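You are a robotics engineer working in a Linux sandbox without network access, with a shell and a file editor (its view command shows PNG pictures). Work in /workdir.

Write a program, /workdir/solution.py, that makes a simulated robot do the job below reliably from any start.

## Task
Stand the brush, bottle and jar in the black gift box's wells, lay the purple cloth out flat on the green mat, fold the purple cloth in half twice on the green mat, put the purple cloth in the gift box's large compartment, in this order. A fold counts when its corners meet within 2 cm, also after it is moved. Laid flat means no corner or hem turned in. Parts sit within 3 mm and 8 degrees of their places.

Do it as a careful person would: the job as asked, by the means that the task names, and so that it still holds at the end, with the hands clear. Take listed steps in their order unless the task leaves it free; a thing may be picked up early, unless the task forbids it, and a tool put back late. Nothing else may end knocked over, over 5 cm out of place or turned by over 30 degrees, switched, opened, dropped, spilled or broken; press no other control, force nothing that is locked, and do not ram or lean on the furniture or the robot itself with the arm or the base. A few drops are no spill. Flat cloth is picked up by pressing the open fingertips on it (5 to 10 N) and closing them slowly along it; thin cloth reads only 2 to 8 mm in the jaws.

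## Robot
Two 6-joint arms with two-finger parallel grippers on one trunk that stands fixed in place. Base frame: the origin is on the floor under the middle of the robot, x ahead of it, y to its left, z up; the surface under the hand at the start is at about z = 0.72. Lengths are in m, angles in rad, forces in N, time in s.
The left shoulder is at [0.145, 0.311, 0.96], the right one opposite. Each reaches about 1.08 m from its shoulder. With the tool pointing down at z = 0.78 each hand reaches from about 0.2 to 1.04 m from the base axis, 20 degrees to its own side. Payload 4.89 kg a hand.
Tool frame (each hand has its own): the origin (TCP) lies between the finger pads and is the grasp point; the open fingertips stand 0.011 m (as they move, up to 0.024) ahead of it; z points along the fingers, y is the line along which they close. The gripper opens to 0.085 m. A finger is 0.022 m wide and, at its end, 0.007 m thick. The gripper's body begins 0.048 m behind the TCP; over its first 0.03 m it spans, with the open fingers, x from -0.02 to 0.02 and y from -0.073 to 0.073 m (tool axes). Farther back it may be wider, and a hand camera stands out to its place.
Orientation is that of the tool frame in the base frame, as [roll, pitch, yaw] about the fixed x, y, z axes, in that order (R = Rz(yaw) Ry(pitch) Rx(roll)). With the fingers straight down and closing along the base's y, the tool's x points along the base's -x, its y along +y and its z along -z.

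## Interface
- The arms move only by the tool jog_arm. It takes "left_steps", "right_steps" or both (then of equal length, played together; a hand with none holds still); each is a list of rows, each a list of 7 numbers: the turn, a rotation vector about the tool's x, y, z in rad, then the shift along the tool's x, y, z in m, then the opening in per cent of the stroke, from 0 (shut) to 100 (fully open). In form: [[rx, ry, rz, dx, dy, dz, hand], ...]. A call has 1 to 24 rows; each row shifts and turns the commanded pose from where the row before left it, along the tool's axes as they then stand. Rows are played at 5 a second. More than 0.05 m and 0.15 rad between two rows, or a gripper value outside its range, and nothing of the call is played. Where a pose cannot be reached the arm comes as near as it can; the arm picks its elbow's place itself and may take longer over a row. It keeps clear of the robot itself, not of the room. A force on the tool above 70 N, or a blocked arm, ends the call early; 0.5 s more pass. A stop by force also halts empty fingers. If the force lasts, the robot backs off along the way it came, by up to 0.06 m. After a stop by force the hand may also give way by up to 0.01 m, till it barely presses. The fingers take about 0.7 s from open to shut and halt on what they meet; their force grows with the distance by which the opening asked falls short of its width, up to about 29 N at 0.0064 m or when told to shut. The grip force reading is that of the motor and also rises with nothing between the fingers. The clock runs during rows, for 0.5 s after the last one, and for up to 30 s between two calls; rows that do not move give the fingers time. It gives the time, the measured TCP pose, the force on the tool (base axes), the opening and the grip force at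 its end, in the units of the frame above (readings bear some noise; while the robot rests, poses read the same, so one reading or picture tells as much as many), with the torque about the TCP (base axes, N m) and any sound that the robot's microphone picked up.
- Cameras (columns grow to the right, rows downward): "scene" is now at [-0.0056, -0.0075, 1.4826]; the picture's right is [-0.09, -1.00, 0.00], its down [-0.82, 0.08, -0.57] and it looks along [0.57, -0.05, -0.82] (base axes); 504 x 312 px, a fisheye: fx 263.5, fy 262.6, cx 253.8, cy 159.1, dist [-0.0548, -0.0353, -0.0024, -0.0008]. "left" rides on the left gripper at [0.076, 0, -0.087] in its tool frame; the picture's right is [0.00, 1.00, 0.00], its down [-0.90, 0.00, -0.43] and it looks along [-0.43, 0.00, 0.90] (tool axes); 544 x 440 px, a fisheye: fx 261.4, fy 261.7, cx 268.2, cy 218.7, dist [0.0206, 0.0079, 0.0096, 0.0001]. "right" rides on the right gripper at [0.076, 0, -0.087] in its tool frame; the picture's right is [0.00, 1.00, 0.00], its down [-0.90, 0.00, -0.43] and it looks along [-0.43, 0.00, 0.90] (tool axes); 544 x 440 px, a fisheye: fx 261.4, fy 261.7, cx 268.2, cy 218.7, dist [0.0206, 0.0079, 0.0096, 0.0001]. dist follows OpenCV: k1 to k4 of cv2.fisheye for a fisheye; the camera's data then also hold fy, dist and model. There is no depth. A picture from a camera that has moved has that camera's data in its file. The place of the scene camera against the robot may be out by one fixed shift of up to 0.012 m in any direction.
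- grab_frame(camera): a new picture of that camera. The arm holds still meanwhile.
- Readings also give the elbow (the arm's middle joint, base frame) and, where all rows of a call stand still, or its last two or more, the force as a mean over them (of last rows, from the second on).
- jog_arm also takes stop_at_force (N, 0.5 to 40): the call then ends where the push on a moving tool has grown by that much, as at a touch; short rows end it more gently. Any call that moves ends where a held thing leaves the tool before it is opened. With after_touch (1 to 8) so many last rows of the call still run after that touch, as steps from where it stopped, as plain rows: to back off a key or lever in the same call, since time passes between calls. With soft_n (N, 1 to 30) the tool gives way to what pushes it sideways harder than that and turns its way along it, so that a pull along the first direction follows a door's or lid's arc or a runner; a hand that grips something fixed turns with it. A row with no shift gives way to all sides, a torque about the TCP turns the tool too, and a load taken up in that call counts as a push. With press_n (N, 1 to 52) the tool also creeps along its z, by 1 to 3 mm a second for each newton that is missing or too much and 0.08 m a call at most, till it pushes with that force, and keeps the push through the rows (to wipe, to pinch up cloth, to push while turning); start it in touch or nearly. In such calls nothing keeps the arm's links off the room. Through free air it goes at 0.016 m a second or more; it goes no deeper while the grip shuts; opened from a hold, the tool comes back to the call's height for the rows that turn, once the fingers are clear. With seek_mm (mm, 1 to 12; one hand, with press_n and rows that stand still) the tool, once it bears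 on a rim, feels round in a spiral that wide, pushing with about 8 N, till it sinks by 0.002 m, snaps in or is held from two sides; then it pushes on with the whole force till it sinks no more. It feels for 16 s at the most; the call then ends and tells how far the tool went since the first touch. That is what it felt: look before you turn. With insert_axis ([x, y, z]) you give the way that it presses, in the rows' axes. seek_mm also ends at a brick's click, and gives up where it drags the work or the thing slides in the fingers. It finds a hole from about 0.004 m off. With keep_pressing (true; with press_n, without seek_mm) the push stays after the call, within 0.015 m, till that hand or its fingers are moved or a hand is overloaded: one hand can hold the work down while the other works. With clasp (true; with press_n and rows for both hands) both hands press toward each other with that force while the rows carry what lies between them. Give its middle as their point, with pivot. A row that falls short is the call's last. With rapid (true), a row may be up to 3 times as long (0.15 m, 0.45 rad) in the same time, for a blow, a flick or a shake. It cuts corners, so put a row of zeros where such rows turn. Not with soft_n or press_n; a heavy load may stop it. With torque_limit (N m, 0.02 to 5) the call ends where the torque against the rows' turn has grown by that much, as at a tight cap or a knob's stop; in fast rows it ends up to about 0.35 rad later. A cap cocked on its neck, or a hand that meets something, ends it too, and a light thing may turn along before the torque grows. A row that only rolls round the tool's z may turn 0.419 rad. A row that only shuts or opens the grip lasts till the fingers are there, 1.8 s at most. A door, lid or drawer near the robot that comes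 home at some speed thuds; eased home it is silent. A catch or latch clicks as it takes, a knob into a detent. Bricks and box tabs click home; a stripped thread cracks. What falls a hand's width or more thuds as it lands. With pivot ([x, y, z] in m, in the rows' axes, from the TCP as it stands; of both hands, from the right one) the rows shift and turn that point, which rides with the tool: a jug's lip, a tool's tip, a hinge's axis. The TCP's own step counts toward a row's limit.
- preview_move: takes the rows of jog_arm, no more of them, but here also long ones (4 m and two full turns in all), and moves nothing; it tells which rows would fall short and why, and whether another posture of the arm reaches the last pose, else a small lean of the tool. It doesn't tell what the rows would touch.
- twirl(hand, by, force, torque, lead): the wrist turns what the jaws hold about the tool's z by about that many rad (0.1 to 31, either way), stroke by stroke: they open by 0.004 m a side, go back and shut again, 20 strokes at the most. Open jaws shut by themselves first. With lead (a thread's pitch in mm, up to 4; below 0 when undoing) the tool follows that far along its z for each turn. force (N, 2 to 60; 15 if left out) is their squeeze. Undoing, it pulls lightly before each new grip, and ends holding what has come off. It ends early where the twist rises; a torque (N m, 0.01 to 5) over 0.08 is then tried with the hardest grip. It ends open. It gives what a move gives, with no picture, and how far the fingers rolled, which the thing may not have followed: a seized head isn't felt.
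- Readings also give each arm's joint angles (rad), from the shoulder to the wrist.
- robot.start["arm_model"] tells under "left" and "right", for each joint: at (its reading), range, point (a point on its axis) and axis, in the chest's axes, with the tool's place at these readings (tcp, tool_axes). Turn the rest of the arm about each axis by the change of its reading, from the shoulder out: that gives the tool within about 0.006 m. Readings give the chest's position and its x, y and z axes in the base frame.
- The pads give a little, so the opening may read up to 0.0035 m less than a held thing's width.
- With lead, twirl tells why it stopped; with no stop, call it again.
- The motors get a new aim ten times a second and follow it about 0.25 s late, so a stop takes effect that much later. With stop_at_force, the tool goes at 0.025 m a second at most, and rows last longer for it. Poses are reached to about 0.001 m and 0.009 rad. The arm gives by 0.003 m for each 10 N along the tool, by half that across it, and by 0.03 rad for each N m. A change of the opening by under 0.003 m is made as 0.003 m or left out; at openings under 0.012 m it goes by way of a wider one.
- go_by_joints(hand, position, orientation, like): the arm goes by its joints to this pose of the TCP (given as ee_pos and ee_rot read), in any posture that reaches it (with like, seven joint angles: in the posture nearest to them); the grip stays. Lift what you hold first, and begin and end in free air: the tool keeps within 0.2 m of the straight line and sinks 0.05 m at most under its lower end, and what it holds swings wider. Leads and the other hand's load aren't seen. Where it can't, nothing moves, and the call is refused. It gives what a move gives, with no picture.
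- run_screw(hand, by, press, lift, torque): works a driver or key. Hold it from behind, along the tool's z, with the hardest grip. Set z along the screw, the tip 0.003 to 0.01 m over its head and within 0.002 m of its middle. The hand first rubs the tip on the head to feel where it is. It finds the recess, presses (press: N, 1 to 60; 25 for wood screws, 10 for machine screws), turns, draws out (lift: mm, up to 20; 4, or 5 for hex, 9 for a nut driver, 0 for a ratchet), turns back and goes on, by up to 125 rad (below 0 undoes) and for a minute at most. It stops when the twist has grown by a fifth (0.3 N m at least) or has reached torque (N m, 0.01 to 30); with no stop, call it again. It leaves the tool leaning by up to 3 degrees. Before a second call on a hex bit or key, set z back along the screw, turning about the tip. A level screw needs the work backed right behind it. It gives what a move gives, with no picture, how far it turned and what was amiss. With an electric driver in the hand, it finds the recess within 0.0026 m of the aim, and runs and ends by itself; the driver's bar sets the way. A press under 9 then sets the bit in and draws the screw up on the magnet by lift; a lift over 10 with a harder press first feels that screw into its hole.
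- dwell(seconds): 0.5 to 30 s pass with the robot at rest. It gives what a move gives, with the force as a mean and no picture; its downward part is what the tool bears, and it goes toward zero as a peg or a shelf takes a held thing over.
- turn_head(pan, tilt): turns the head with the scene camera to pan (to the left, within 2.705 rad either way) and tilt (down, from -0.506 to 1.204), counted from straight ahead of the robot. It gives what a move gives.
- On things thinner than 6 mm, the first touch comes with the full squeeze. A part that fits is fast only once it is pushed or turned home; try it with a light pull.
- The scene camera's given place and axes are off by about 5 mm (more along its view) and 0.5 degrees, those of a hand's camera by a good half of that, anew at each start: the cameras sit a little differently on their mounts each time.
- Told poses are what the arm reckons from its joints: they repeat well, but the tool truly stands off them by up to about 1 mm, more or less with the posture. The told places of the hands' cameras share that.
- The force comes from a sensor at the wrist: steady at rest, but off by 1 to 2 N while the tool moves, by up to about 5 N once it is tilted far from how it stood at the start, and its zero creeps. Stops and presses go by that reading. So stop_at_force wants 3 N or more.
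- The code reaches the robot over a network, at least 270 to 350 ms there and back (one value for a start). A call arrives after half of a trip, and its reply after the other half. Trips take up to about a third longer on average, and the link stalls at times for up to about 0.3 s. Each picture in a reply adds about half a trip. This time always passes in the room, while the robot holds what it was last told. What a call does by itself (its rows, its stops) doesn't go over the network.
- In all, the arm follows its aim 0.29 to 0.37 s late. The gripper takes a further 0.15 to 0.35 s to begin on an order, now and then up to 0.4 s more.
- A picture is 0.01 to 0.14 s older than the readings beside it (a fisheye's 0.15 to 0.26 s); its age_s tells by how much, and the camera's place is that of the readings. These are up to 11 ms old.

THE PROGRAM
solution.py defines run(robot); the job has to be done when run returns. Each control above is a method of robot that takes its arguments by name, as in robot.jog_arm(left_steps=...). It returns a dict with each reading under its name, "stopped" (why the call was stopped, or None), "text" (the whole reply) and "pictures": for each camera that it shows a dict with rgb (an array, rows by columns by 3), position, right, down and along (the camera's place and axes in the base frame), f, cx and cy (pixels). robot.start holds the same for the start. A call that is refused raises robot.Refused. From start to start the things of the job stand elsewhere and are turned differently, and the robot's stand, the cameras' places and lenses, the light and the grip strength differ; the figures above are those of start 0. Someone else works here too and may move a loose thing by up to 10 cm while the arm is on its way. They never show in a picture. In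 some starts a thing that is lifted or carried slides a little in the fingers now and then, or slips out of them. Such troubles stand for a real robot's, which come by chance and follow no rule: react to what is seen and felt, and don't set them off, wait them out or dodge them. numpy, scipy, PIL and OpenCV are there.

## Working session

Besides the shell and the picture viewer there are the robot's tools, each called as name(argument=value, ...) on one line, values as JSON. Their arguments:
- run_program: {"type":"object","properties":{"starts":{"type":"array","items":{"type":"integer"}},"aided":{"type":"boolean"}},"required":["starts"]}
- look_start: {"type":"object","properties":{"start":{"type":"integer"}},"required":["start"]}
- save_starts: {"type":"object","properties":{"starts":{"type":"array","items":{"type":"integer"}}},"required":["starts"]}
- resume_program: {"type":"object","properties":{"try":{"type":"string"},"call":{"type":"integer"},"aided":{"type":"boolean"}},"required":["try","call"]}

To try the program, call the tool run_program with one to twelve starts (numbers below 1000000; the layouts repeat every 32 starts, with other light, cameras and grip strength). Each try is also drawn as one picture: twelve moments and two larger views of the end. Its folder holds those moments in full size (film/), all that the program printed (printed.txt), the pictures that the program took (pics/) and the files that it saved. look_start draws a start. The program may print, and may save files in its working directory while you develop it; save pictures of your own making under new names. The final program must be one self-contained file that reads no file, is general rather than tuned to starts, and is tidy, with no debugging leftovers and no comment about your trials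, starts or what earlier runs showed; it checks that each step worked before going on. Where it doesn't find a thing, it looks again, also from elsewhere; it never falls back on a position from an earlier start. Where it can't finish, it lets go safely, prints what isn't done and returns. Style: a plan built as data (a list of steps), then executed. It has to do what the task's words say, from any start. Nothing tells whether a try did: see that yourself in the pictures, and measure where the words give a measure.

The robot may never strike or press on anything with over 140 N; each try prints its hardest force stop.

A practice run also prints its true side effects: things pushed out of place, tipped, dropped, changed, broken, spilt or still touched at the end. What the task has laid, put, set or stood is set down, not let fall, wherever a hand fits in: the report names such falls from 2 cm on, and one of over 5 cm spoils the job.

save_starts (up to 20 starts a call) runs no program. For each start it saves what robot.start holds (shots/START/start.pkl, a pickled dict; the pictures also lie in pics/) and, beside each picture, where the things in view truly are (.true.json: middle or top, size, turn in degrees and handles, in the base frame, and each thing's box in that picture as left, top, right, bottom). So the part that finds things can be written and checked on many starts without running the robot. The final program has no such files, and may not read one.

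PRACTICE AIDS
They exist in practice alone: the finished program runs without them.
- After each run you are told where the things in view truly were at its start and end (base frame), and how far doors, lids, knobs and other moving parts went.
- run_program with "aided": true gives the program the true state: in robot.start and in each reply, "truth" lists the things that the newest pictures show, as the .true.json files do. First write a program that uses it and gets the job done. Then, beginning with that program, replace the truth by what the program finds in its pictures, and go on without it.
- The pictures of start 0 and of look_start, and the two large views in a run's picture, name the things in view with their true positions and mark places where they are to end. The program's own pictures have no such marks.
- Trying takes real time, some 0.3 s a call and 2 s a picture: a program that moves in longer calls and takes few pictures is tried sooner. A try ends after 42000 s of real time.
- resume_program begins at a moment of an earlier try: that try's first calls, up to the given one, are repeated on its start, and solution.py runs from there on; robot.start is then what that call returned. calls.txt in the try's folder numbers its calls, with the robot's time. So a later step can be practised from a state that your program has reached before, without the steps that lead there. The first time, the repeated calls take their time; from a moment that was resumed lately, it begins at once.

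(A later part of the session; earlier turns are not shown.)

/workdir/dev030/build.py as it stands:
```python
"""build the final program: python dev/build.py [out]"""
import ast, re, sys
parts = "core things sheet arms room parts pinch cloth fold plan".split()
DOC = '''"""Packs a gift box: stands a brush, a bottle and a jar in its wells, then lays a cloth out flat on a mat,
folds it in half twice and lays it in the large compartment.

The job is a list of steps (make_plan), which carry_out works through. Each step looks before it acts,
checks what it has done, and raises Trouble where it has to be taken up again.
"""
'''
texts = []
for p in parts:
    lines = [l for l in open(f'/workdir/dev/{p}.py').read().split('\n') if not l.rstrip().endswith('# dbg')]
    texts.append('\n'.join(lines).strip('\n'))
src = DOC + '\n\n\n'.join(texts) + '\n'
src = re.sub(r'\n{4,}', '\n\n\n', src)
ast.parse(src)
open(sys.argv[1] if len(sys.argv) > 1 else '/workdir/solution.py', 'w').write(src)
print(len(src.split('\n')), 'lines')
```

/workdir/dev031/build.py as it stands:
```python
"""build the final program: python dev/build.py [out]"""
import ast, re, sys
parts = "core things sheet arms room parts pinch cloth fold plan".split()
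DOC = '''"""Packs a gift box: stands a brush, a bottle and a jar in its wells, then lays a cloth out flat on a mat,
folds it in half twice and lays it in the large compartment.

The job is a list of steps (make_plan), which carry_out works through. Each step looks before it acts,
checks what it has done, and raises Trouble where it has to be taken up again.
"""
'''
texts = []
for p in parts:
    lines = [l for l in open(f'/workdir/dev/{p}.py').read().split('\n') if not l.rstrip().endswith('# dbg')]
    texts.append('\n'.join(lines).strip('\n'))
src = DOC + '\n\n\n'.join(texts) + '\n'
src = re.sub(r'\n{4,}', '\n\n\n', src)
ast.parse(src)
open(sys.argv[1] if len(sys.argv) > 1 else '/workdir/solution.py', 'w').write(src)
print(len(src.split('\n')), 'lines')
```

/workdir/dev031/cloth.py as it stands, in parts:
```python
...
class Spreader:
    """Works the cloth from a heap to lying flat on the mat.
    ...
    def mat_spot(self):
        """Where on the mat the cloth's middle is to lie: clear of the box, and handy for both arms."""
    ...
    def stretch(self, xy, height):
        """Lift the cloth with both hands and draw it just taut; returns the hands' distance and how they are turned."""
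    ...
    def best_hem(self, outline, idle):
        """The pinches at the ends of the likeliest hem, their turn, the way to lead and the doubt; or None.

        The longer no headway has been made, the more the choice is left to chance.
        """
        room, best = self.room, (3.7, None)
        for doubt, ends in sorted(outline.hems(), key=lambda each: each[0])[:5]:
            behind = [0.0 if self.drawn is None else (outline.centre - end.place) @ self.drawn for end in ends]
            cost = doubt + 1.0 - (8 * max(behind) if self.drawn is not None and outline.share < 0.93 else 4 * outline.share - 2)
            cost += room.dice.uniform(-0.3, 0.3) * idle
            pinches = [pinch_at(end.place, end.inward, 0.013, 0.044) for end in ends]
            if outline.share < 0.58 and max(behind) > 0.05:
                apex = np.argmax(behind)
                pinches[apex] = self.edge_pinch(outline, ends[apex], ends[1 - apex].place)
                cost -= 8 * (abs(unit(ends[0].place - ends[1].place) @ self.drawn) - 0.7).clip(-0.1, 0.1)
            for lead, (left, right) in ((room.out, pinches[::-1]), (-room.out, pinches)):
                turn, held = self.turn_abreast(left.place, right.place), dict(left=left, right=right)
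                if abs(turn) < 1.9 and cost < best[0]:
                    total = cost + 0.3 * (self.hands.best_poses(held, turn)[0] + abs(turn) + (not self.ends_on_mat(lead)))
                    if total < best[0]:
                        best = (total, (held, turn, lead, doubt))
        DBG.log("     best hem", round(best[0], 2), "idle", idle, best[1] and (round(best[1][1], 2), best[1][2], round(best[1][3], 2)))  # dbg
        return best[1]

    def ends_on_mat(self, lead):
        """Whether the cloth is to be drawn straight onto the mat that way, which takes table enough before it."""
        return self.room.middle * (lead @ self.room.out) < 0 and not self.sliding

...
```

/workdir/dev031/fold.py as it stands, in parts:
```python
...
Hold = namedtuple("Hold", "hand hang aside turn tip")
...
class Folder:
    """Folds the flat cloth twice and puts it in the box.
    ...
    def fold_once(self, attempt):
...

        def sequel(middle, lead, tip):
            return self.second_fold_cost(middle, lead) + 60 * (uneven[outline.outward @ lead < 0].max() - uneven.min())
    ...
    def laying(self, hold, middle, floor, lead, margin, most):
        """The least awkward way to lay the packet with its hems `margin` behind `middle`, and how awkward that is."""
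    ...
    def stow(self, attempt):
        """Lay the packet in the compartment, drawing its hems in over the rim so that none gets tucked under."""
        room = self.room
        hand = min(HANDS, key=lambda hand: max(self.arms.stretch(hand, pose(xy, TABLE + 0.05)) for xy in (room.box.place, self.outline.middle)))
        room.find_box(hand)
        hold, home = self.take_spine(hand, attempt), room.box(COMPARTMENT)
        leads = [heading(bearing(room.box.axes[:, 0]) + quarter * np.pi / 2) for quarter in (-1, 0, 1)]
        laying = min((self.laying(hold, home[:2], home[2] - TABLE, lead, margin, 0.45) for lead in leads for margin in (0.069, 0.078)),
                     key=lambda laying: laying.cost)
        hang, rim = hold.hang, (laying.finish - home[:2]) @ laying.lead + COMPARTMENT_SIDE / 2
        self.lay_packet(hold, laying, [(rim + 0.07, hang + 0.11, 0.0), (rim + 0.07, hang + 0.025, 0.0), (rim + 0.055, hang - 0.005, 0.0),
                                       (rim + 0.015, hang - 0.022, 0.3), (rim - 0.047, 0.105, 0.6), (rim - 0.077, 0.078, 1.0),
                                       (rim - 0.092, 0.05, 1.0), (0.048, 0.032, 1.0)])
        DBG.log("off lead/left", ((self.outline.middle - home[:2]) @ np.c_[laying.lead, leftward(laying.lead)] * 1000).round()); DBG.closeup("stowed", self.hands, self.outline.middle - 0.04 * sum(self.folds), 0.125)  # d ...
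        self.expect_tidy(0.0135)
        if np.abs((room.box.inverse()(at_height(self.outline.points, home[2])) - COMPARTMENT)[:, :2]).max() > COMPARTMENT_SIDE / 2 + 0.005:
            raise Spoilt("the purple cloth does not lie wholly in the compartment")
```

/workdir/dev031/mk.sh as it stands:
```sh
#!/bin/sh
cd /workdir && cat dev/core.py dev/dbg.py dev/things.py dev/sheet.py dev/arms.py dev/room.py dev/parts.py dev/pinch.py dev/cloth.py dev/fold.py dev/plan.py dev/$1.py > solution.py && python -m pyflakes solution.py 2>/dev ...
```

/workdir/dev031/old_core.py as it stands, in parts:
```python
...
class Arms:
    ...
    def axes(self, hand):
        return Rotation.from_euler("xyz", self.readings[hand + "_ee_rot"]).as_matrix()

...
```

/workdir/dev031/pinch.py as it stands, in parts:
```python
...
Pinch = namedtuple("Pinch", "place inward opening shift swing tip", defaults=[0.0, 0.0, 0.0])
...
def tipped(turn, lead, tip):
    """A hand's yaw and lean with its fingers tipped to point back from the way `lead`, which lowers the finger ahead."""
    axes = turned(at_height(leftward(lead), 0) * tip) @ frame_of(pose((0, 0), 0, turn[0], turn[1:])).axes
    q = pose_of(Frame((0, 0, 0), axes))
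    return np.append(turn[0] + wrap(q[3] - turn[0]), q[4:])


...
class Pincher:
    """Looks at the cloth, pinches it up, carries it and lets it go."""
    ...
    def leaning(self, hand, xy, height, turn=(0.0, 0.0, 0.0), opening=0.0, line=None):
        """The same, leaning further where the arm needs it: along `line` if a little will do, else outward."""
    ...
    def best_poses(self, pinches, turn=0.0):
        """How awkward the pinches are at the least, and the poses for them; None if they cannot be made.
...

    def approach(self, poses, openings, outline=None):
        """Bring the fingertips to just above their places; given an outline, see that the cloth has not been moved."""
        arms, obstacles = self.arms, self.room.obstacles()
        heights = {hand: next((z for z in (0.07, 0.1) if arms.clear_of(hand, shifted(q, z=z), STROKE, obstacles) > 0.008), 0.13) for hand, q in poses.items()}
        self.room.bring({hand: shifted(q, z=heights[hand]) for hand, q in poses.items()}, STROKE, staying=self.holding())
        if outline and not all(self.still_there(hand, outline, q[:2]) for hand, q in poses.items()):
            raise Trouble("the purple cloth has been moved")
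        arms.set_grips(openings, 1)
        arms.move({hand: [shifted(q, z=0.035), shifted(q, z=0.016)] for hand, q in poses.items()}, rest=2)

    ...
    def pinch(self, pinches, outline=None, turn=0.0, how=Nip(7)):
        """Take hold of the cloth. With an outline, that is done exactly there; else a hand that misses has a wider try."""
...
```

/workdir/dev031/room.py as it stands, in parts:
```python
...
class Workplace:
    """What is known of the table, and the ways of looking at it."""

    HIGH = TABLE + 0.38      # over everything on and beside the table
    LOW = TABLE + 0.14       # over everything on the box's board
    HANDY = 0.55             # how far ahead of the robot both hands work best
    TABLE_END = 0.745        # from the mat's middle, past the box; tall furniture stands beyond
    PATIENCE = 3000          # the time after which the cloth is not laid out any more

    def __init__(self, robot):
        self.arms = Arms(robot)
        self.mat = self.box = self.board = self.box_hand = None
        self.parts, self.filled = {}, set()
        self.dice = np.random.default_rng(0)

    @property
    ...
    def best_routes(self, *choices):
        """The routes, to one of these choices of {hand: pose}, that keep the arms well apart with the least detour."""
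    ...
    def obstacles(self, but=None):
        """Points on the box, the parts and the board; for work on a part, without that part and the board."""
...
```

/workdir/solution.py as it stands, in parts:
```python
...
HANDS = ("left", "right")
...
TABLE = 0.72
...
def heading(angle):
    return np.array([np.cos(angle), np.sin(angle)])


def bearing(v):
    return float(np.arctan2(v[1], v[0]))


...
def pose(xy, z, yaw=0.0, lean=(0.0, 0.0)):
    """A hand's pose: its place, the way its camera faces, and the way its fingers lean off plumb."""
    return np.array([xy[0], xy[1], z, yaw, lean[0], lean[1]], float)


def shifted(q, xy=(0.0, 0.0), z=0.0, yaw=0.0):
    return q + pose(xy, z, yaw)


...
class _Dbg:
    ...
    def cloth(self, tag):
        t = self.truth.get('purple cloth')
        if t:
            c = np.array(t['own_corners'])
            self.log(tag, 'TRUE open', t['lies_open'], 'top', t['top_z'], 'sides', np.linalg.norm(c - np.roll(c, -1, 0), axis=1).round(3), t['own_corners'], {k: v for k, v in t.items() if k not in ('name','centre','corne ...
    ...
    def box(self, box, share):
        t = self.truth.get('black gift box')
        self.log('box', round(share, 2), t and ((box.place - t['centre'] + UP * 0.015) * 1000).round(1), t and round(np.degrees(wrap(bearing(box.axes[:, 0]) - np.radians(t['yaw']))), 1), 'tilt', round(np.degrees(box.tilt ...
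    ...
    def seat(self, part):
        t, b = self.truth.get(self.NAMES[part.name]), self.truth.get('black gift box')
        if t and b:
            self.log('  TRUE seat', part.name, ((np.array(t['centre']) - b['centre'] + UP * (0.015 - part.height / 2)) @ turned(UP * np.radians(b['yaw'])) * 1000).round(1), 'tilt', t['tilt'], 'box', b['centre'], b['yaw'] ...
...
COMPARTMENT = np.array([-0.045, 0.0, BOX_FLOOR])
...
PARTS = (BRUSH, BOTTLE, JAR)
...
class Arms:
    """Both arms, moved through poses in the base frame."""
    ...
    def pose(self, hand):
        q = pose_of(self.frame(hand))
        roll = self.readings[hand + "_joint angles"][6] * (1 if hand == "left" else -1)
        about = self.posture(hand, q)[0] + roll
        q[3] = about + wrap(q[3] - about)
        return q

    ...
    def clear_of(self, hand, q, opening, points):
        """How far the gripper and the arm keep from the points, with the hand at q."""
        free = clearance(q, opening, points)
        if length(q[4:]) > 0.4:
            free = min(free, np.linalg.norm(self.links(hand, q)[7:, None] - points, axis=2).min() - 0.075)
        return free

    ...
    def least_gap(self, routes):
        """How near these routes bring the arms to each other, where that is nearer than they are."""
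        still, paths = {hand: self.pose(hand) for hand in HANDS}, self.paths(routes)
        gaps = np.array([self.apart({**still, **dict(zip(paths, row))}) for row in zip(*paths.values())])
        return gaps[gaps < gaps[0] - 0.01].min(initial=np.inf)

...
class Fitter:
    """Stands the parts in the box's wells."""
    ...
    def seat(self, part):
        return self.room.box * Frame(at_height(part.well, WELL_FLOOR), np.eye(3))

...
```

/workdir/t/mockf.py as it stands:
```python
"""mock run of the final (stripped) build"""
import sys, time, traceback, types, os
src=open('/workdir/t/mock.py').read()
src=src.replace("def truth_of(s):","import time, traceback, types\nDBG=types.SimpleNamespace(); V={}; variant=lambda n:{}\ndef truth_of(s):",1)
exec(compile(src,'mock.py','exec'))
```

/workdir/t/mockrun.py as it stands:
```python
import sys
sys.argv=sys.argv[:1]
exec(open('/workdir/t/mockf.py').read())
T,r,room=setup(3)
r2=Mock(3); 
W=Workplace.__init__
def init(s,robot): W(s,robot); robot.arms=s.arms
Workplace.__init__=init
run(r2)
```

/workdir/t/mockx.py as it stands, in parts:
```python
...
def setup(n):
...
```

```bash
cd /workdir; cat t/mock.py; for d in runs/030_start*; do echo $d $(tail -1 $d/printed.txt | cut -c1-60) $(grep -c . $d/printed.txt); done; ls -la --time-style=full-iso runs/030_start20[18] runs/031_start203 | head -40
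```

```text
"""dry run of the cloth steps on a kinematic stand-in (no physics)"""
import sys, os, pickle, json, glob
import numpy as np
sys.path.insert(0,'/workdir/t')
os.makedirs('/tmp/mock_start4',exist_ok=True); os.chdir('/tmp/mock_start4')
src=open('/workdir/solution.py').read(); exec(compile(src,'solution.py','exec'),globals())
def truth_of(s):
    T={}
    for f in glob.glob(f'/workdir/shots/{s}/pics/*.true.json'):
        j=json.load(open(f))
        for t in (j if isinstance(j,list) else j['things']): T[t['name']]=t
    return T
class Mock:
    class Refused(Exception): pass
    def __init__(s,n):
        s.start=pickle.load(open(f'/workdir/shots/{n}/start.pkl','rb')); s.r={k:v for k,v in s.start.items() if k!='pictures'}; s.worst=(9,); s.lean=0; s.short=0
    def reply(s,**k): return dict(s.r,text='',**k)
    def frame(s,h): return Frame(s.r[h+'_ee_pos'],Rotation.from_euler('xyz',s.r[h+'_ee_rot']).as_matrix())
    def jog_arm(s,**k):
        stopped=None; hands=[h for h in HANDS if h+'_steps' in k]
        for i in range(len(k[hands[0]+'_steps'])):
            for h in hands:
                row=np.array(k[h+'_steps'][i]); m=3 if k.get('rapid') else 1
                if length(row[:3])>0.15*m and not (length(row[:2])<1e-6 and abs(row[2])<0.419) or length(row[3:6])>0.05*m or not -1e-9<=row[6]<=100+1e-9: raise s.Refused(str(row))
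                old=s.frame(h); f=old*Frame(row[3:6],turned(row[:3])); op=row[6]*0.00085
                if 'stop_at_force' in k and (f(UP*fingertip(op))[2]<TABLE+0.001 or f.place[2]>0.95 and i>2): stopped='touch'
                s.r[h+'_ee_pos']=f.place; s.r[h+'_ee_rot']=Rotation.from_matrix(f.axes).as_euler('xyz')
                s.r[h+'_opening']=max(op,0.0031); s.r[h+'_grasp_force']=20*(op==0)
                dy=wrap(pose_of(f)[3]-pose_of(old)[3]-s.arms.posture(h,pose_of(f))[0]+s.arms.posture(h,pose_of(old))[0])
                j=list(s.r[h+'_joint angles']); j[6]+=dy*(1 if h=='left' else -1); s.r[h+'_joint angles']=j
                if os.environ.get('X') and (length(pose_of(f)[4:])>0.8 or s.arms.stretch(h,pose_of(f))>0.012): print(h,pose_of(f).round(2),round(s.arms.stretch(h,pose_of(f)),3),[x.name for x in traceback.extract_stack()[-8:-3]])
                s.lean=max(s.lean,length(pose_of(f)[4:])); s.short=max(s.short,s.arms.stretch(h,pose_of(f)))
            a=s.arms.apart({h:pose_of(s.frame(h)) for h in HANDS}); s.worst=min(s.worst,(round(a,3),traceback.extract_stack()[-5].name,traceback.extract_stack()[-6].name))
            if a<0 and os.environ.get('W'): print(round(a,3),traceback.extract_stack()[-5].name,traceback.extract_stack()[-6].name,[pose_of(s.frame(h)).round(2).tolist() for h in HANDS])
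            s.r['t']+=0.2
            if stopped: break
        s.r['t']+=1
        return s.reply(stopped=stopped)
    def grab_frame(s,camera): return s.reply(pictures=s.start['pictures'],stopped=None)
    def turn_head(s,**k): return s.reply(stopped=None)
def poly(c,pts,room): 
    P=np.array([c+room.out*a+room.left*b for a,b in pts]); return Outline(np.vstack([np.linspace(a,b,40,endpoint=False) for a,b in zip(P,np.roll(P,-1,0))]),False)
def setup(n):
    T=truth_of(n); r=Mock(n); room=Workplace(r); r.arms=room.arms; b=T['black gift box']; DBG.arms=room.arms; DBG.truth=T
    room.box=Frame(np.array(b['centre'])-UP*0.015,turned(UP*np.radians(b['yaw']))); room.mat=np.array(T['green mat']['top'][:2])
    room.to_box=max([heading(np.radians(T['green mat']['yaw'])+k*np.pi/2) for k in range(4)],key=lambda w:w@(room.box.place[:2]-room.mat))
    room.out=max(leftward(room.to_box),-leftward(room.to_box),key=lambda w:w[0]); room.left=leftward(room.out)
    room.box_hand='left' if room.to_box@room.left>0 else 'right'
    bd=T.get('care set board'); c=np.array(bd.get('centre',bd.get('top'))[:2]) if bd else room.mat+0.39*room.to_box
    room.board=at_height(c+oblong(BOARD[:2],0.005)[0]@np.array([heading(np.radians(bd['yaw'])),leftward(heading(np.radians(bd['yaw'])))] if bd else [room.to_box,room.out]),TABLE+0.008)
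    return T,r,room
if __name__=='__main__':
  for n in map(int,sys.argv[1:]):
    T,r,room=setup(n); Workplace.PATIENCE=1e9; H=Pincher(room); S=Spreader(H); F=Folder(H); V['cap']=1e9; t0=time.time()
    for p in PARTS: room.parts[p.name]=Fitter(room).seat(p)
    h=SIDE/2; sq=[(h,h),(-h,h),(-h,-h),(h,-h)]; sg=1 if room.box_hand=='left' else -1
    script=[lambda xy:poly(np.array(T['purple cloth']['centre'][:2]),[(0.1,0),(0,0.06),(-0.07,0),(0,-0.08)],room)]*2+[
      lambda xy:poly(xy,[(0,-0.3*sg),(0.06,-0.05*sg),(0,0.03*sg),(-0.06,-0.05*sg)],room),
      lambda xy:poly(xy,[(-0.06,0),(0.14,-0.19),(0.14,0.19)],room),
      lambda xy:poly(xy,[(h,0.1),(-h,0.1),(-h,-0.1),(h,-0.1)],room),
      lambda xy:poly(xy,[(0.1,h),(-0.13,h),(-0.13,-h),(0.1,-h)],room),
      ] if os.environ.get('FULL') else [lambda xy:poly(S.work_spot(),sq,room)]*2
    def rect(xy,lead,a,b):
        P=np.array([xy+lead*a*i+leftward(lead)*b*j for i,j in ((1,1),(-1,1),(-1,-1),(1,-1))]); return Outline(np.vstack([np.linspace(p,q,40,endpoint=False) for p,q in zip(P,np.roll(P,-1,0))]),False)
    def cloth_outline(views,near,*a,**k):
        xy=np.array(near[:2])
        if len(F.folds)==2: return rect(xy,F.folds[1],h/2,h/2)
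        if len(F.folds)==1: return rect(xy,F.folds[0],h/2,h)
        return script.pop(0)(xy) if script else poly(xy,sq,room)
    marks=[]
    DBG.heights=lambda *a:None; Pincher.corner_heights=(lambda f:lambda s,o:f(s,o)*0)(Pincher.corner_heights)
    def log(*a):
        if a[0]=='TROUBLE': print('   ',n,a[1],[f.name for f in traceback.extract_tb(a[1].__traceback__)])
        elif os.environ.get('L') and isinstance(a[0],str) and a[0].strip() in ('uncurl','lean','laying','slide','iron','take fold','stowing','stow hand','pat'):
            with np.printoptions(precision=2,suppress=True): print(*a)
    DBG.log=log
    def mark(t): marks.append('%s %.3f %.2f'%(t,r.worst[0],r.lean)); r.worst=(9,); r.lean=0
    st=Pincher.still_there; Pincher.still_there=lambda s,*a: st(s,*a) or True; room.find_box=lambda h:None; hr=F.hem_reaches; F.hem_reaches=lambda h:(hr(h),[0.13])[1]
    try:
        V.update(variant(int(os.environ.get('K',n)))); V["cap"]=1e9; S.lay_flat(0); o=H.find(); mark('flat')
        for i in range(4): S.iron(o,i); S.crimp(o,i); S.uncurl(o,i); o=H.find()
        mark("iron"); S.turn_over(o); mark("over"); H.seen_at=S.mat_spot(); F.fold_once(0); mark('f1'); F.fold_again(0); mark('f2'); F.even_up(0); mark('even'); F.stow(0); mark('stow'); res='ok'
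    except Trouble as t: res=str(t)+str([f.name for f in traceback.extract_tb(t.__traceback__)])
    except IndexError: res='script ran out'
    Pincher.still_there=st
    print(n,res,len(script),'t',round(r.r['t']),' | '.join(marks),'short',round(r.short,3),'work',S.work_spot().round(2),'mat',room.mat.round(2),S.mat_spot().round(2),round(time.time()-t0))
runs/030_start200 1070 s The job is done. 13
runs/030_start201 1776 s The job is done. 17
runs/030_start202 1210 s The job is done. 13
runs/030_start203 1092 s The job is done. 13
runs/030_start204 928 s The job is done. 12
runs/030_start205 1192 s The job is done. 13
runs/030_start206 1769 s The job is done. 15
runs/030_start207 1343 s The job is done. 14
runs/030_start208 3074 s Not done: lay the purple cloth out flat on the gree 31
runs/030_start209 1149 s The job is done. 12
runs/030_start210 1903 s The job is done. 17
runs/030_start211 3012 s Not done: lay the purple cloth out flat on the gree 15
runs/030_start201:
total 1800
drwxr-xr-x   4 agent agent    4096 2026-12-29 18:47:32.492562000 +0000 .
drwxr-xr-x 231 agent agent   12288 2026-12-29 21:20:29.272149881 +0000 ..
-rw-r--r--   1 agent agent   13773 1970-01-01 00:00:00.000000000 +0000 calls.txt
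drwxr-xr-x   2 agent agent    4096 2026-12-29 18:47:32.344562006 +0000 film
-rw-r--r--   1 agent agent 1655399 1970-01-01 00:00:00.000000000 +0000 film.png
drwxr-xr-x   2 agent agent   12288 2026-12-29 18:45:54.938506057 +0000 pics
-rw-r--r--   1 agent agent     868 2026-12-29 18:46:12.292909557 +0000 printed.txt
-rw-r--r--   1 agent agent  127169 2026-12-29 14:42:54.516639009 +0000 solution.py

runs/030_start208:
total 2052
drwxr-xr-x   4 agent agent    4096 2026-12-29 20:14:14.772328371 +0000 .
drwxr-xr-x 231 agent agent   12288 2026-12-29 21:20:29.272149881 +0000 ..
-rw-r--r--   1 agent agent   25736 1970-01-01 00:00:00.000000000 +0000 calls.txt
drwxr-xr-x   2 agent agent    4096 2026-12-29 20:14:14.620328378 +0000 film
-rw-r--r--   1 agent agent 1895327 1970-01-01 00:00:00.000000000 +0000 film.png
drwxr-xr-x   2 agent agent   20480 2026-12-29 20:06:39.587991263 +0000 pics
-rw-r--r--   1 agent agent    2500 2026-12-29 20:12:29.149639722 +0000 printed.txt
-rw-r--r--   1 agent agent  127169 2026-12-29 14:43:59.926448699 +0000 solution.py

runs/031_start203:
total 1936
drwxr-xr-x   5 agent agent    4096 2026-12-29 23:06:44.631863571 +0000 .
drwxr-xr-x 231 agent agent   12288 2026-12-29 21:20:29.272149881 +0000 ..
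-rw-r--r--   1 agent agent    7471 1970-01-01 00:00:00.000000000 +0000 calls.txt
drwxr-xr-x   2 agent agent    4096 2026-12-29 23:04:57.831868367 +0000 d
drwxr-xr-x   2 agent agent    4096 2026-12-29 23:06:44.571863573 +0000 film
-rw-r--r--   1 agent agent 1766810 1970-01-01 00:00:00.000000000 +0000 film.png
-rw-r--r--   1 agent agent   12517 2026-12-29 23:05:52.247865923 +0000 log.txt
drwxr-xr-x   2 agent agent   12288 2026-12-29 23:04:57.815946546 +0000 pics
-rw-r--r--   1 agent agent     381 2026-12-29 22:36:00.599946384 +0000 printed.txt
-rw-r--r--   1 agent agent  146367 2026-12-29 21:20:23.753628180 +0000 solution.py
```

```bash
cd /workdir; tail -5 runs/031_start208/calls.txt | cut -c1-300
```

```text
295 772.3 s jog_arm
296 775.6 s jog_arm
297 781.2 s jog_arm
298 784.0 s jog_arm
299 786.4 s jog_arm
```

```bash
cd /workdir; for d in runs/030_start*; do s=$(stat -c %Y $d/solution.py); e=$(stat -c %Y $d/printed.txt); f=$(stat -c %Y $d/film.png); echo $d $(tail -1 $d/printed.txt | cut -c1-8) start $(date -u -d @$s +%T) real $((e-s)) film $((f-e)); done; for d in runs/031_start*; do s=$(stat -c %Y $d/solution.py); e=$(stat -c %Y $d/log.txt); f=$(stat -c %Y $d/film.png); echo $d $(tail -1 $d/log.txt | cut -c1-22) start $(date -u -d @$s +%T) real $((e-s)) film $((f-e)) $(date -u -d @$f +%T); done
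```

```text
runs/030_start200 1070 s start 14:44:00 real 8024 film -1798563464
runs/030_start201 1776 s start 14:42:54 real 14598 film -1798569972
runs/030_start202 1210 s start 14:44:04 real 8512 film -1798563956
runs/030_start203 1092 s start 14:42:53 real 7950 film -1798563323
runs/030_start204 928 s start 14:44:06 real 7549 film -1798562995
runs/030_start205 1192 s start 14:42:49 real 9526 film -1798564895
runs/030_start206 1769 s start 14:44:00 real 13921 film -1798569361
runs/030_start207 1343 s start 14:42:53 real 10275 film -1798565648
runs/030_start208 3074 s start 14:43:59 real 19710 film -1798575149
runs/030_start209 1149 s start 14:42:53 real 8623 film -1798563996
runs/030_start210 1903 s start 14:43:59 real 14217 film -1798569656
runs/030_start211 3012 s start 14:42:49 real 22163 film -1798577532
runs/031_start188 956.6 real 6312.35863 start 21:20:29 real 6313 film -1798585542 00:00:00
runs/031_start200 931.3 real 6301.19482 start 21:19:37 real 6303 film -1798585480 00:00:00
runs/031_start201 915.1 real 6328.60382 start 21:20:25 real 6330 film -1798585555 00:00:00
runs/031_start202 1067.2 real 6331.41350 start 21:19:36 real 6334 film -1798585510 00:00:00
runs/031_start203 898.1 real 6327.12543 start 21:20:23 real 6329 film -1798585552 00:00:00
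runs/031_start204 901.9 real 6332.53042 start 21:19:38 real 6334 film -1798585512 00:00:00
runs/031_start205 920.4 real 6302.62669 start 21:19:33 real 6304 film -1798585477 00:00:00
runs/031_start206 956.5 real 6446.10499 start 21:19:36 real 6448 film -1798585624 00:00:00
runs/031_start208 786.4 real 6313.03955 start 21:20:19 real 6315 film -1798585534 00:00:00
runs/031_start209 977.4 real 6307.39097 start 21:20:25 real 6309 film -1798585534 00:00:00
runs/031_start210 882.3 real 6321.73547 start 21:20:23 real 6323 film -1798585546 00:00:00
runs/031_start211 955.4 real 6557.50517 start 21:19:33 real 6558 film -1798585731 00:00:00
```

```bash
cd /workdir; for s in 200 201 202 204 206 207 209 210; do echo == $s; cat runs/030_start$s/printed.txt | cut -c1-130; done
```

```text
== 200
   10 s  find the green mat and the gift box: done
   89 s  calibrate the hands' cameras: done
  235 s  stand the brush in its well: done
  308 s  stand the bottle in its well: done
  383 s  stand the jar in its well: done
  694 s  lay the purple cloth out flat on the green mat: done
  781 s  fold the purple cloth in half: done
  825 s  fold the purple cloth in half again: the fingers missed the purple cloth
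  896 s  fold the purple cloth in half again: done
  982 s  even up the layers of the purple cloth: done
 1049 s  put the purple cloth in the large compartment: done
 1063 s  see that the parts still stand in their wells: done
 1070 s  The job is done.
== 201
   10 s  find the green mat and the gift box: done
   87 s  calibrate the hands' cameras: done
  196 s  stand the brush in its well: done
  318 s  stand the bottle in its well: done
  395 s  stand the jar in its well: done
  522 s  it slipped from the fingers
  943 s  lay the purple cloth out flat on the green mat: done
 1020 s  fold the purple cloth in half: done
 1080 s  fold the purple cloth in half again: the corners of the purple cloth do not meet
 1308 s  the purple cloth slipped from the fingers
 1507 s  lay the purple cloth out flat on the green mat: done
 1584 s  fold the purple cloth in half: done
 1651 s  fold the purple cloth in half again: done
 1694 s  even up the layers of the purple cloth: done
 1755 s  put the purple cloth in the large compartment: done
 1768 s  see that the parts still stand in their wells: done
 1776 s  The job is done.
== 202
   10 s  find the green mat and the gift box: done
   89 s  calibrate the hands' cameras: done
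  190 s  stand the brush in its well: done
  368 s  stand the bottle in its well: it slipped from the fingers
  487 s  stand the bottle in its well: done
  565 s  stand the jar in its well: done
  932 s  lay the purple cloth out flat on the green mat: done
 1014 s  fold the purple cloth in half: done
 1086 s  fold the purple cloth in half again: done
 1128 s  even up the layers of the purple cloth: done
 1188 s  put the purple cloth in the large compartment: done
 1201 s  see that the parts still stand in their wells: done
 1210 s  The job is done.
== 204
   10 s  find the green mat and the gift box: done
   87 s  calibrate the hands' cameras: done
  181 s  stand the brush in its well: done
  251 s  stand the bottle in its well: done
  340 s  stand the jar in its well: done
  668 s  lay the purple cloth out flat on the green mat: done
  741 s  fold the purple cloth in half: done
  801 s  fold the purple cloth in half again: done
  843 s  even up the layers of the purple cloth: done
  908 s  put the purple cloth in the large compartment: done
  922 s  see that the parts still stand in their wells: done
  928 s  The job is done.
== 206
   10 s  find the green mat and the gift box: done
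   87 s  calibrate the hands' cameras: done
  188 s  stand the brush in its well: done
  260 s  stand the bottle in its well: done
  338 s  stand the jar in its well: done
  927 s  lay the purple cloth out flat on the green mat: done
  996 s  fold the purple cloth in half: done
 1066 s  fold the purple cloth in half again: the corners of the purple cloth do not meet
 1502 s  lay the purple cloth out flat on the green mat: done
 1578 s  fold the purple cloth in half: done
 1640 s  fold the purple cloth in half again: done
 1682 s  even up the layers of the purple cloth: done
 1749 s  put the purple cloth in the large compartment: done
 1762 s  see that the parts still stand in their wells: done
 1769 s  The job is done.
== 207
   10 s  find the green mat and the gift box: done
   89 s  calibrate the hands' cameras: done
  241 s  stand the brush in its well: done
  293 s  stand the bottle in its well: it slipped from the fingers
  384 s  stand the bottle in its well: done
  480 s  stand the jar in its well: done
  618 s  it slipped from the fingers
 1057 s  lay the purple cloth out flat on the green mat: done
 1127 s  fold the purple cloth in half: done
 1201 s  fold the purple cloth in half again: done
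 1244 s  even up the layers of the purple cloth: done
 1309 s  put the purple cloth in the large compartment: done
 1335 s  see that the parts still stand in their wells: done
 1343 s  The job is done.
== 209
   10 s  find the green mat and the gift box: done
   85 s  calibrate the hands' cameras: done
  180 s  stand the brush in its well: done
  252 s  stand the bottle in its well: done
  339 s  stand the jar in its well: done
  871 s  lay the purple cloth out flat on the green mat: done
  951 s  fold the purple cloth in half: done
 1020 s  fold the purple cloth in half again: done
 1063 s  even up the layers of the purple cloth: done
 1128 s  put the purple cloth in the large compartment: done
 1142 s  see that the parts still stand in their wells: done
 1149 s  The job is done.
== 210
   10 s  find the green mat and the gift box: done
   87 s  calibrate the hands' cameras: done
  152 s  stand the brush in its well: the fingers missed the brush
  266 s  stand the brush in its well: done
  338 s  stand the bottle in its well: done
  408 s  stand the jar in its well: done
  456 s  there is no room to pinch the purple cloth
 1190 s  lay the purple cloth out flat on the green mat: done
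 1258 s  fold the purple cloth in half: done
 1323 s  fold the purple cloth in half again: the corners of the purple cloth do not meet
 1627 s  lay the purple cloth out flat on the green mat: done
 1702 s  fold the purple cloth in half: done
 1772 s  fold the purple cloth in half again: done
 1815 s  even up the layers of the purple cloth: done
 1882 s  put the purple cloth in the large compartment: done
 1896 s  see that the parts still stand in their wells: done
 1903 s  The job is done.
```

```bash
cd /workdir; python - <<'E'
def sub(f,a,b):
    s=open(f).read(); assert s.count(a)==1,(f,a,s.count(a)); open(f,'w').write(s.replace(a,b))
sub('dev/pinch.py','''    def approach(self, poses, openings, outline=None):''','''    def approachable(self, poses):
        """Whether the hands get to just above these poses without hindering each other."""
        return self.arms.least_gap(self.room.best_routes({hand: shifted(q, z=0.07) for hand, q in poses.items()})) > -0.022

    def approach(self, poses, openings, outline=None):''')
sub('dev/cloth.py','''                    total = cost + 0.3 * (self.hands.best_poses(held, turn)[0] + abs(turn) + (not self.ends_on_mat(lead)))
                    if total < best[0]:
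''','''                    awkward, poses = self.hands.best_poses(held, turn)
                    total = cost + 0.3 * (awkward + abs(turn) + (not self.ends_on_mat(lead)))
                    if total < best[0] and self.hands.approachable(poses):
''')
sub('dev/fold.py','for margin in (0.069, 0.078)','for margin in (0.061, 0.069, 0.078)')
sub('dev/fold.py','def sequel(middle, lead, tip):','def sequel(middle, lead, _):')
sub('dev/room.py','PATIENCE = 3000','PATIENCE = 3600')
E
python dev/build.py; python t/lint.py solution.py | tail -5
cat > t/st1.py <<'E'
import sys
args=[int(a) for a in sys.argv[1:]]; sys.argv=sys.argv[:1]
exec(open('/workdir/t/mockf.py').read())
for n in args:
    T,r,room=setup(n); H=Pincher(room); F=Folder(H); S=Spreader(H); arms=room.arms
    for p in PARTS: room.parts[p.name]=Fitter(room).seat(p)
    home=room.box(COMPARTMENT); mid=S.mat_spot(); out=[]
    hand=min(HANDS,key=lambda hand:max(arms.stretch(hand,pose(xy,TABLE+0.05)) for xy in (room.box.place,mid)))
    sp=room.out; F.folds=[room.left,sp]
    q=H.best_poses({hand:Pinch(mid+0.07*sp,-sp,0.04,0.02,0.0,0.3)})[1]
    if q is None: print(n,'no pinch'); continue
    hold=Hold(hand,0.128,0.0,tipped(q[hand][3:],sp,-0.3),0.3)
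    leads=[heading(bearing(room.box.axes[:,0])+k*np.pi/2) for k in (-1,0,1)]
    for m in (0.061,0.069,0.078):
        l=min((F.laying(hold,home[:2],home[2]-TABLE,lead,m,0.45) for lead in leads),key=lambda l:l.cost)
        last=H.leaning(hand,l.finish,l.floor+0.005,tipped(l.turn,l.lead,l.tip),line=l.lead)
        free=min(arms.clear_of(hand,shifted(last,z=z),o,room.obstacles()) for o,z in ((0.0,0.0),(0.02,0.002)))
        out.append('%.3f: cost %.2f tip %.2f lean %.2f free %.4f'%(m,l.cost,l.tip,last[4:]@l.lead,free))
    print(n,hand,' | '.join(out))
E
timeout 100 python t/st1.py 0 1 2 3 4 5 6 7 8 9 10 11 16 19 2>&1 | tail -16; grep -n "stowing\|LAID\|off lead" runs/031_start203/log.txt | cut -c1-200 | head -20
```

```text
2315 lines
unused top []
attrs stored, never read []
longest line 160
0 right 0.061: cost 0.55 tip 0.30 lean -0.06 free 0.0072 | 0.069: cost 0.60 tip 0.15 lean -0.09 free 0.0125 | 0.078: cost 0.66 tip 0.30 lean -0.12 free 0.0201
1 right 0.061: cost 0.63 tip 0.00 lean 0.02 free 0.0099 | 0.069: cost 0.68 tip 0.15 lean -0.01 free 0.0150 | 0.078: cost 0.73 tip 0.15 lean -0.05 free 0.0221
2 right 0.061: cost 1.24 tip 0.15 lean 0.63 free 0.0062 | 0.069: cost 1.26 tip 0.15 lean 0.57 free 0.0066 | 0.078: cost 1.30 tip 0.00 lean 0.52 free 0.0069
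3 right 0.061: cost 0.48 tip 0.30 lean -0.16 free 0.0042 | 0.069: cost 0.54 tip 0.30 lean -0.18 free 0.0098 | 0.078: cost 0.59 tip 0.30 lean -0.22 free 0.0175
4 right 0.061: cost 0.47 tip 0.15 lean -0.15 free 0.0045 | 0.069: cost 0.40 tip 0.30 lean -0.30 free 0.0067 | 0.078: cost 0.34 tip 0.45 lean -0.45 free 0.0091
5 right 0.061: cost 0.68 tip 0.15 lean 0.05 free 0.0262 | 0.069: cost 0.74 tip 0.15 lean 0.03 free 0.0289 | 0.078: cost 0.79 tip 0.15 lean -0.01 free 0.0319
6 right 0.061: cost 0.79 tip 0.15 lean -0.15 free 0.0045 | 0.069: cost 0.72 tip 0.30 lean -0.30 free 0.0067 | 0.078: cost 0.67 tip 0.45 lean -0.45 free 0.0070
7 right 0.061: cost 0.48 tip 0.15 lean -0.15 free 0.0045 | 0.069: cost 0.41 tip 0.30 lean -0.30 free 0.0067 | 0.078: cost 0.35 tip 0.45 lean -0.45 free 0.0091
8 left 0.061: cost 1.32 tip 0.30 lean -0.26 free 0.0070 | 0.069: cost 1.40 tip 0.30 lean -0.26 free 0.0075 | 0.078: cost 1.49 tip 0.30 lean -0.26 free 0.0062
9 right 0.061: cost 0.86 tip 0.15 lean -0.15 free 0.0045 | 0.069: cost 0.79 tip 0.30 lean -0.30 free 0.0067 | 0.078: cost 0.69 tip 0.45 lean -0.45 free 0.0067
10 right 0.061: cost 0.81 tip 0.15 lean 0.19 free 0.0145 | 0.069: cost 0.86 tip 0.00 lean 0.16 free 0.0217 | 0.078: cost 0.91 tip 0.00 lean 0.12 free 0.0281
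11 right 0.061: cost 1.30 tip 0.00 lean 0.62 free 0.0180 | 0.069: cost 1.33 tip 0.15 lean 0.57 free 0.0208 | 0.078: cost 1.37 tip 0.00 lean 0.52 free 0.0223
16 right 0.061: cost 0.49 tip 0.15 lean -0.15 free 0.0045 | 0.069: cost 0.42 tip 0.30 lean -0.30 free 0.0067 | 0.078: cost 0.36 tip 0.45 lean -0.45 free 0.0091
19 right 0.061: cost 0.47 tip 0.15 lean -0.15 free 0.0045 | 0.069: cost 0.31 tip 0.45 lean -0.39 free 0.0043 | 0.078: cost 0.38 tip 0.45 lean -0.41 free 0.0109
123: 795.7      stowing right [1.827 0.45  0.127] [-0.9367  0.35  ]
126: 811.3 LAID B v 97 23 top 28 [[-81, 69, 7], [-83, 59, 4], [-83, 54, 2], [-78, 71, 16]] 0.0041 [0.755, 0.155, 0.743]
127: 811.3      stowing right [1.827 0.45  0.127] [-0.9367  0.35  ]
130: 823.6 LAID D v 100 15 top 30 [[-84, 65, 7], [-84, 59, 4], [-84, 57, 1], [-76, 65, 10]] 0.0037 [0.755, 0.155, 0.743]
131: 823.6      stowing right [1.827 0.45  0.127] [-0.9367  0.35  ]
134: 834.9 LAID A v 103 22 top 23 [[-83, 63, 6], [-85, 56, 3], [-83, 44, 1], [-76, 63, 9]] 0.0027 [0.755, 0.155, 0.743]
135: 834.9      stowing right [1.827 0.45  0.127] [-0.9367  0.35  ]
138: 847.0 LAID C v 106 15 top 29 [[-84, 65, 7], [-85, 59, 5], [-82, 59, 1], [-71, 62, 9]] 0.0027 [0.755, 0.155, 0.743]
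139: 847.0      stowing right [1.827 0.45  0.127] [-0.9367  0.35  ]
142: 858.8 LAID B v 109 15 top 24 [[-86, 56, 6], [-87, 48, 5], [-83, 52, 1], [-78, 54, 15]] 0.0024 [0.754, 0.155, 0.743]
143: 858.8      stowing right [1.827 0.45  0.127] [-0.9367  0.35  ]
146: 870.9 LAID C v 112 14 top 24 [[-87, 61, 7], [-86, 59, 5], [-85, 59, 1], [-75, 59, 11]] 0.0027 [0.754, 0.155, 0.743]
147: 870.9      stowing right [1.827 0.45  0.127] [-0.9367  0.35  ]
150: 883.5 LAID D v 115 32 top 26 [[-91, 60, 4], [-92, 56, 3], [-83, 28, 1], [-77, 57, 11]] 0.0027 [0.754, 0.155, 0.743]
151: 883.5      stowing right [1.827 0.45  0.127] [-0.9367  0.35  ]
```

```bash
cd /workdir; (timeout 200 python t/mockf.py 0 6 2>&1 | tail -4 | cut -c1-250) & (FULL=1 timeout 200 python t/mockf.py 16 19 2>&1 | tail -6 | cut -c1-250); wait
```

```text
0 ok 0 t 543 flat 0.077 0.09 | iron 0.291 0.37 | over 0.032 0.00 | f1 0.008 0.68 | f2 0.050 0.62 | even 0.338 0.60 | stow 0.185 0.60 short 0 work [ 0.54 -0.28] mat [ 0.76 -0.26] [ 0.72 -0.22] 20
6 ok 0 t 532 flat 0.077 0.00 | iron 0.237 0.35 | over 0.062 0.00 | f1 0.021 0.68 | f2 0.050 0.62 | even 0.240 0.60 | stow 0.252 0.60 short 0.0 work [ 0.5  -0.01] mat [ 0.44 -0.09] [ 0.46 -0.05] 11
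16 ok 0 t 798 flat 0.007 0.66 | iron 0.205 0.68 | over 0.024 0.28 | f1 0.008 0.79 | f2 0.019 0.79 | even 0.375 0.60 | stow 0.311 0.60 short 0.017 work [ 0.56 -0.43] mat [ 0.76 -0.41] [ 0.72 -0.37] 25
19 ok 0 t 781 flat 0.005 0.72 | iron 0.230 0.35 | over 0.023 0.33 | f1 -0.005 0.92 | f2 0.054 0.84 | even 0.378 0.60 | stow 0.333 0.60 short 0.012 work [ 0.57 -0.44] mat [ 0.81 -0.36] [ 0.76 -0.36] 31
```

```bash
cd /workdir; sed -i 's/for margin in (0.061, 0.069, 0.078)/for margin in (0.061, 0.07)/' dev/fold.py; python dev/build.py v/final_b.py; python t/lint.py v/final_b.py | tail -3; rm -rf dev032; cp -r dev dev032
ABS=$(date -u -d '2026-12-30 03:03:30' +%s)
cp v/final_b.py solution.py; cat >> solution.py <<E


import time

BEGUN = time.time()
CUT = min(BEGUN + 13200, $ABS) if BEGUN < $ABS else np.inf
whole_run, plain_call = run, Arms.call


def timed_call(self, control, **arguments):
    if time.time() > CUT:
        raise TimeoutError(f"{self.readings['t']:5.0f} s  Not done: cut off, the real time for this try is up.")
    return plain_call(self, control, **arguments)


def run(robot):
    Arms.call = timed_call
    try:
        whole_run(robot)
    except TimeoutError as news:
        print(news)
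E
grep -n "except\|suppress" solution.py | grep -v "Trouble\|Slip\|MISHAPS\|Stuck\|Missed" ; timeout 100 python t/mockrun.py 2>&1 | tail -4 | cut -c1-200
sed 's/BEGUN + 13200/BEGUN + 3/' solution.py > /tmp/sol_cut.py; cp solution.py /tmp/sol_keep.py; cp /tmp/sol_cut.py solution.py; timeout 60 python t/mockrun.py 2>&1 | tail -2 | cut -c1-200; cp /tmp/sol_keep.py solution.py; tail -22 solution.py
```

```text
2315 lines
unused top []
attrs stored, never read []
longest line 160
702:        except self.robot.Refused as refusal:
2334:    except TimeoutError as news:
  399 s  stand the brush in its well: the fingers missed the brush
  437 s  stand the brush in its well: the fingers missed the brush
  476 s  stand the brush in its well: the fingers missed the brush
  484 s  Not done: stand the brush in its well; stand the bottle in its well; stand the jar in its well; lay the purple cloth out flat on the green mat; fold the purple cloth in half; fold the purple 
    4 s  find the green mat and the gift box: done
   43 s  Not done: cut off, the real time for this try is up.
    room.report("Not done: " + "; ".join(undone) if undone else "The job is done.")


import time

BEGUN = time.time()
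CUT = min(BEGUN + 13200, 1798599810) if BEGUN < 1798599810 else np.inf
whole_run, plain_call = run, Arms.call


def timed_call(self, control, **arguments):
    if time.time() > CUT:
        raise TimeoutError(f"{self.readings['t']:5.0f} s  Not done: cut off, the real time for this try is up.")
    return plain_call(self, control, **arguments)


def run(robot):
    Arms.call = timed_call
    try:
        whole_run(robot)
    except TimeoutError as news:
        print(news)
```

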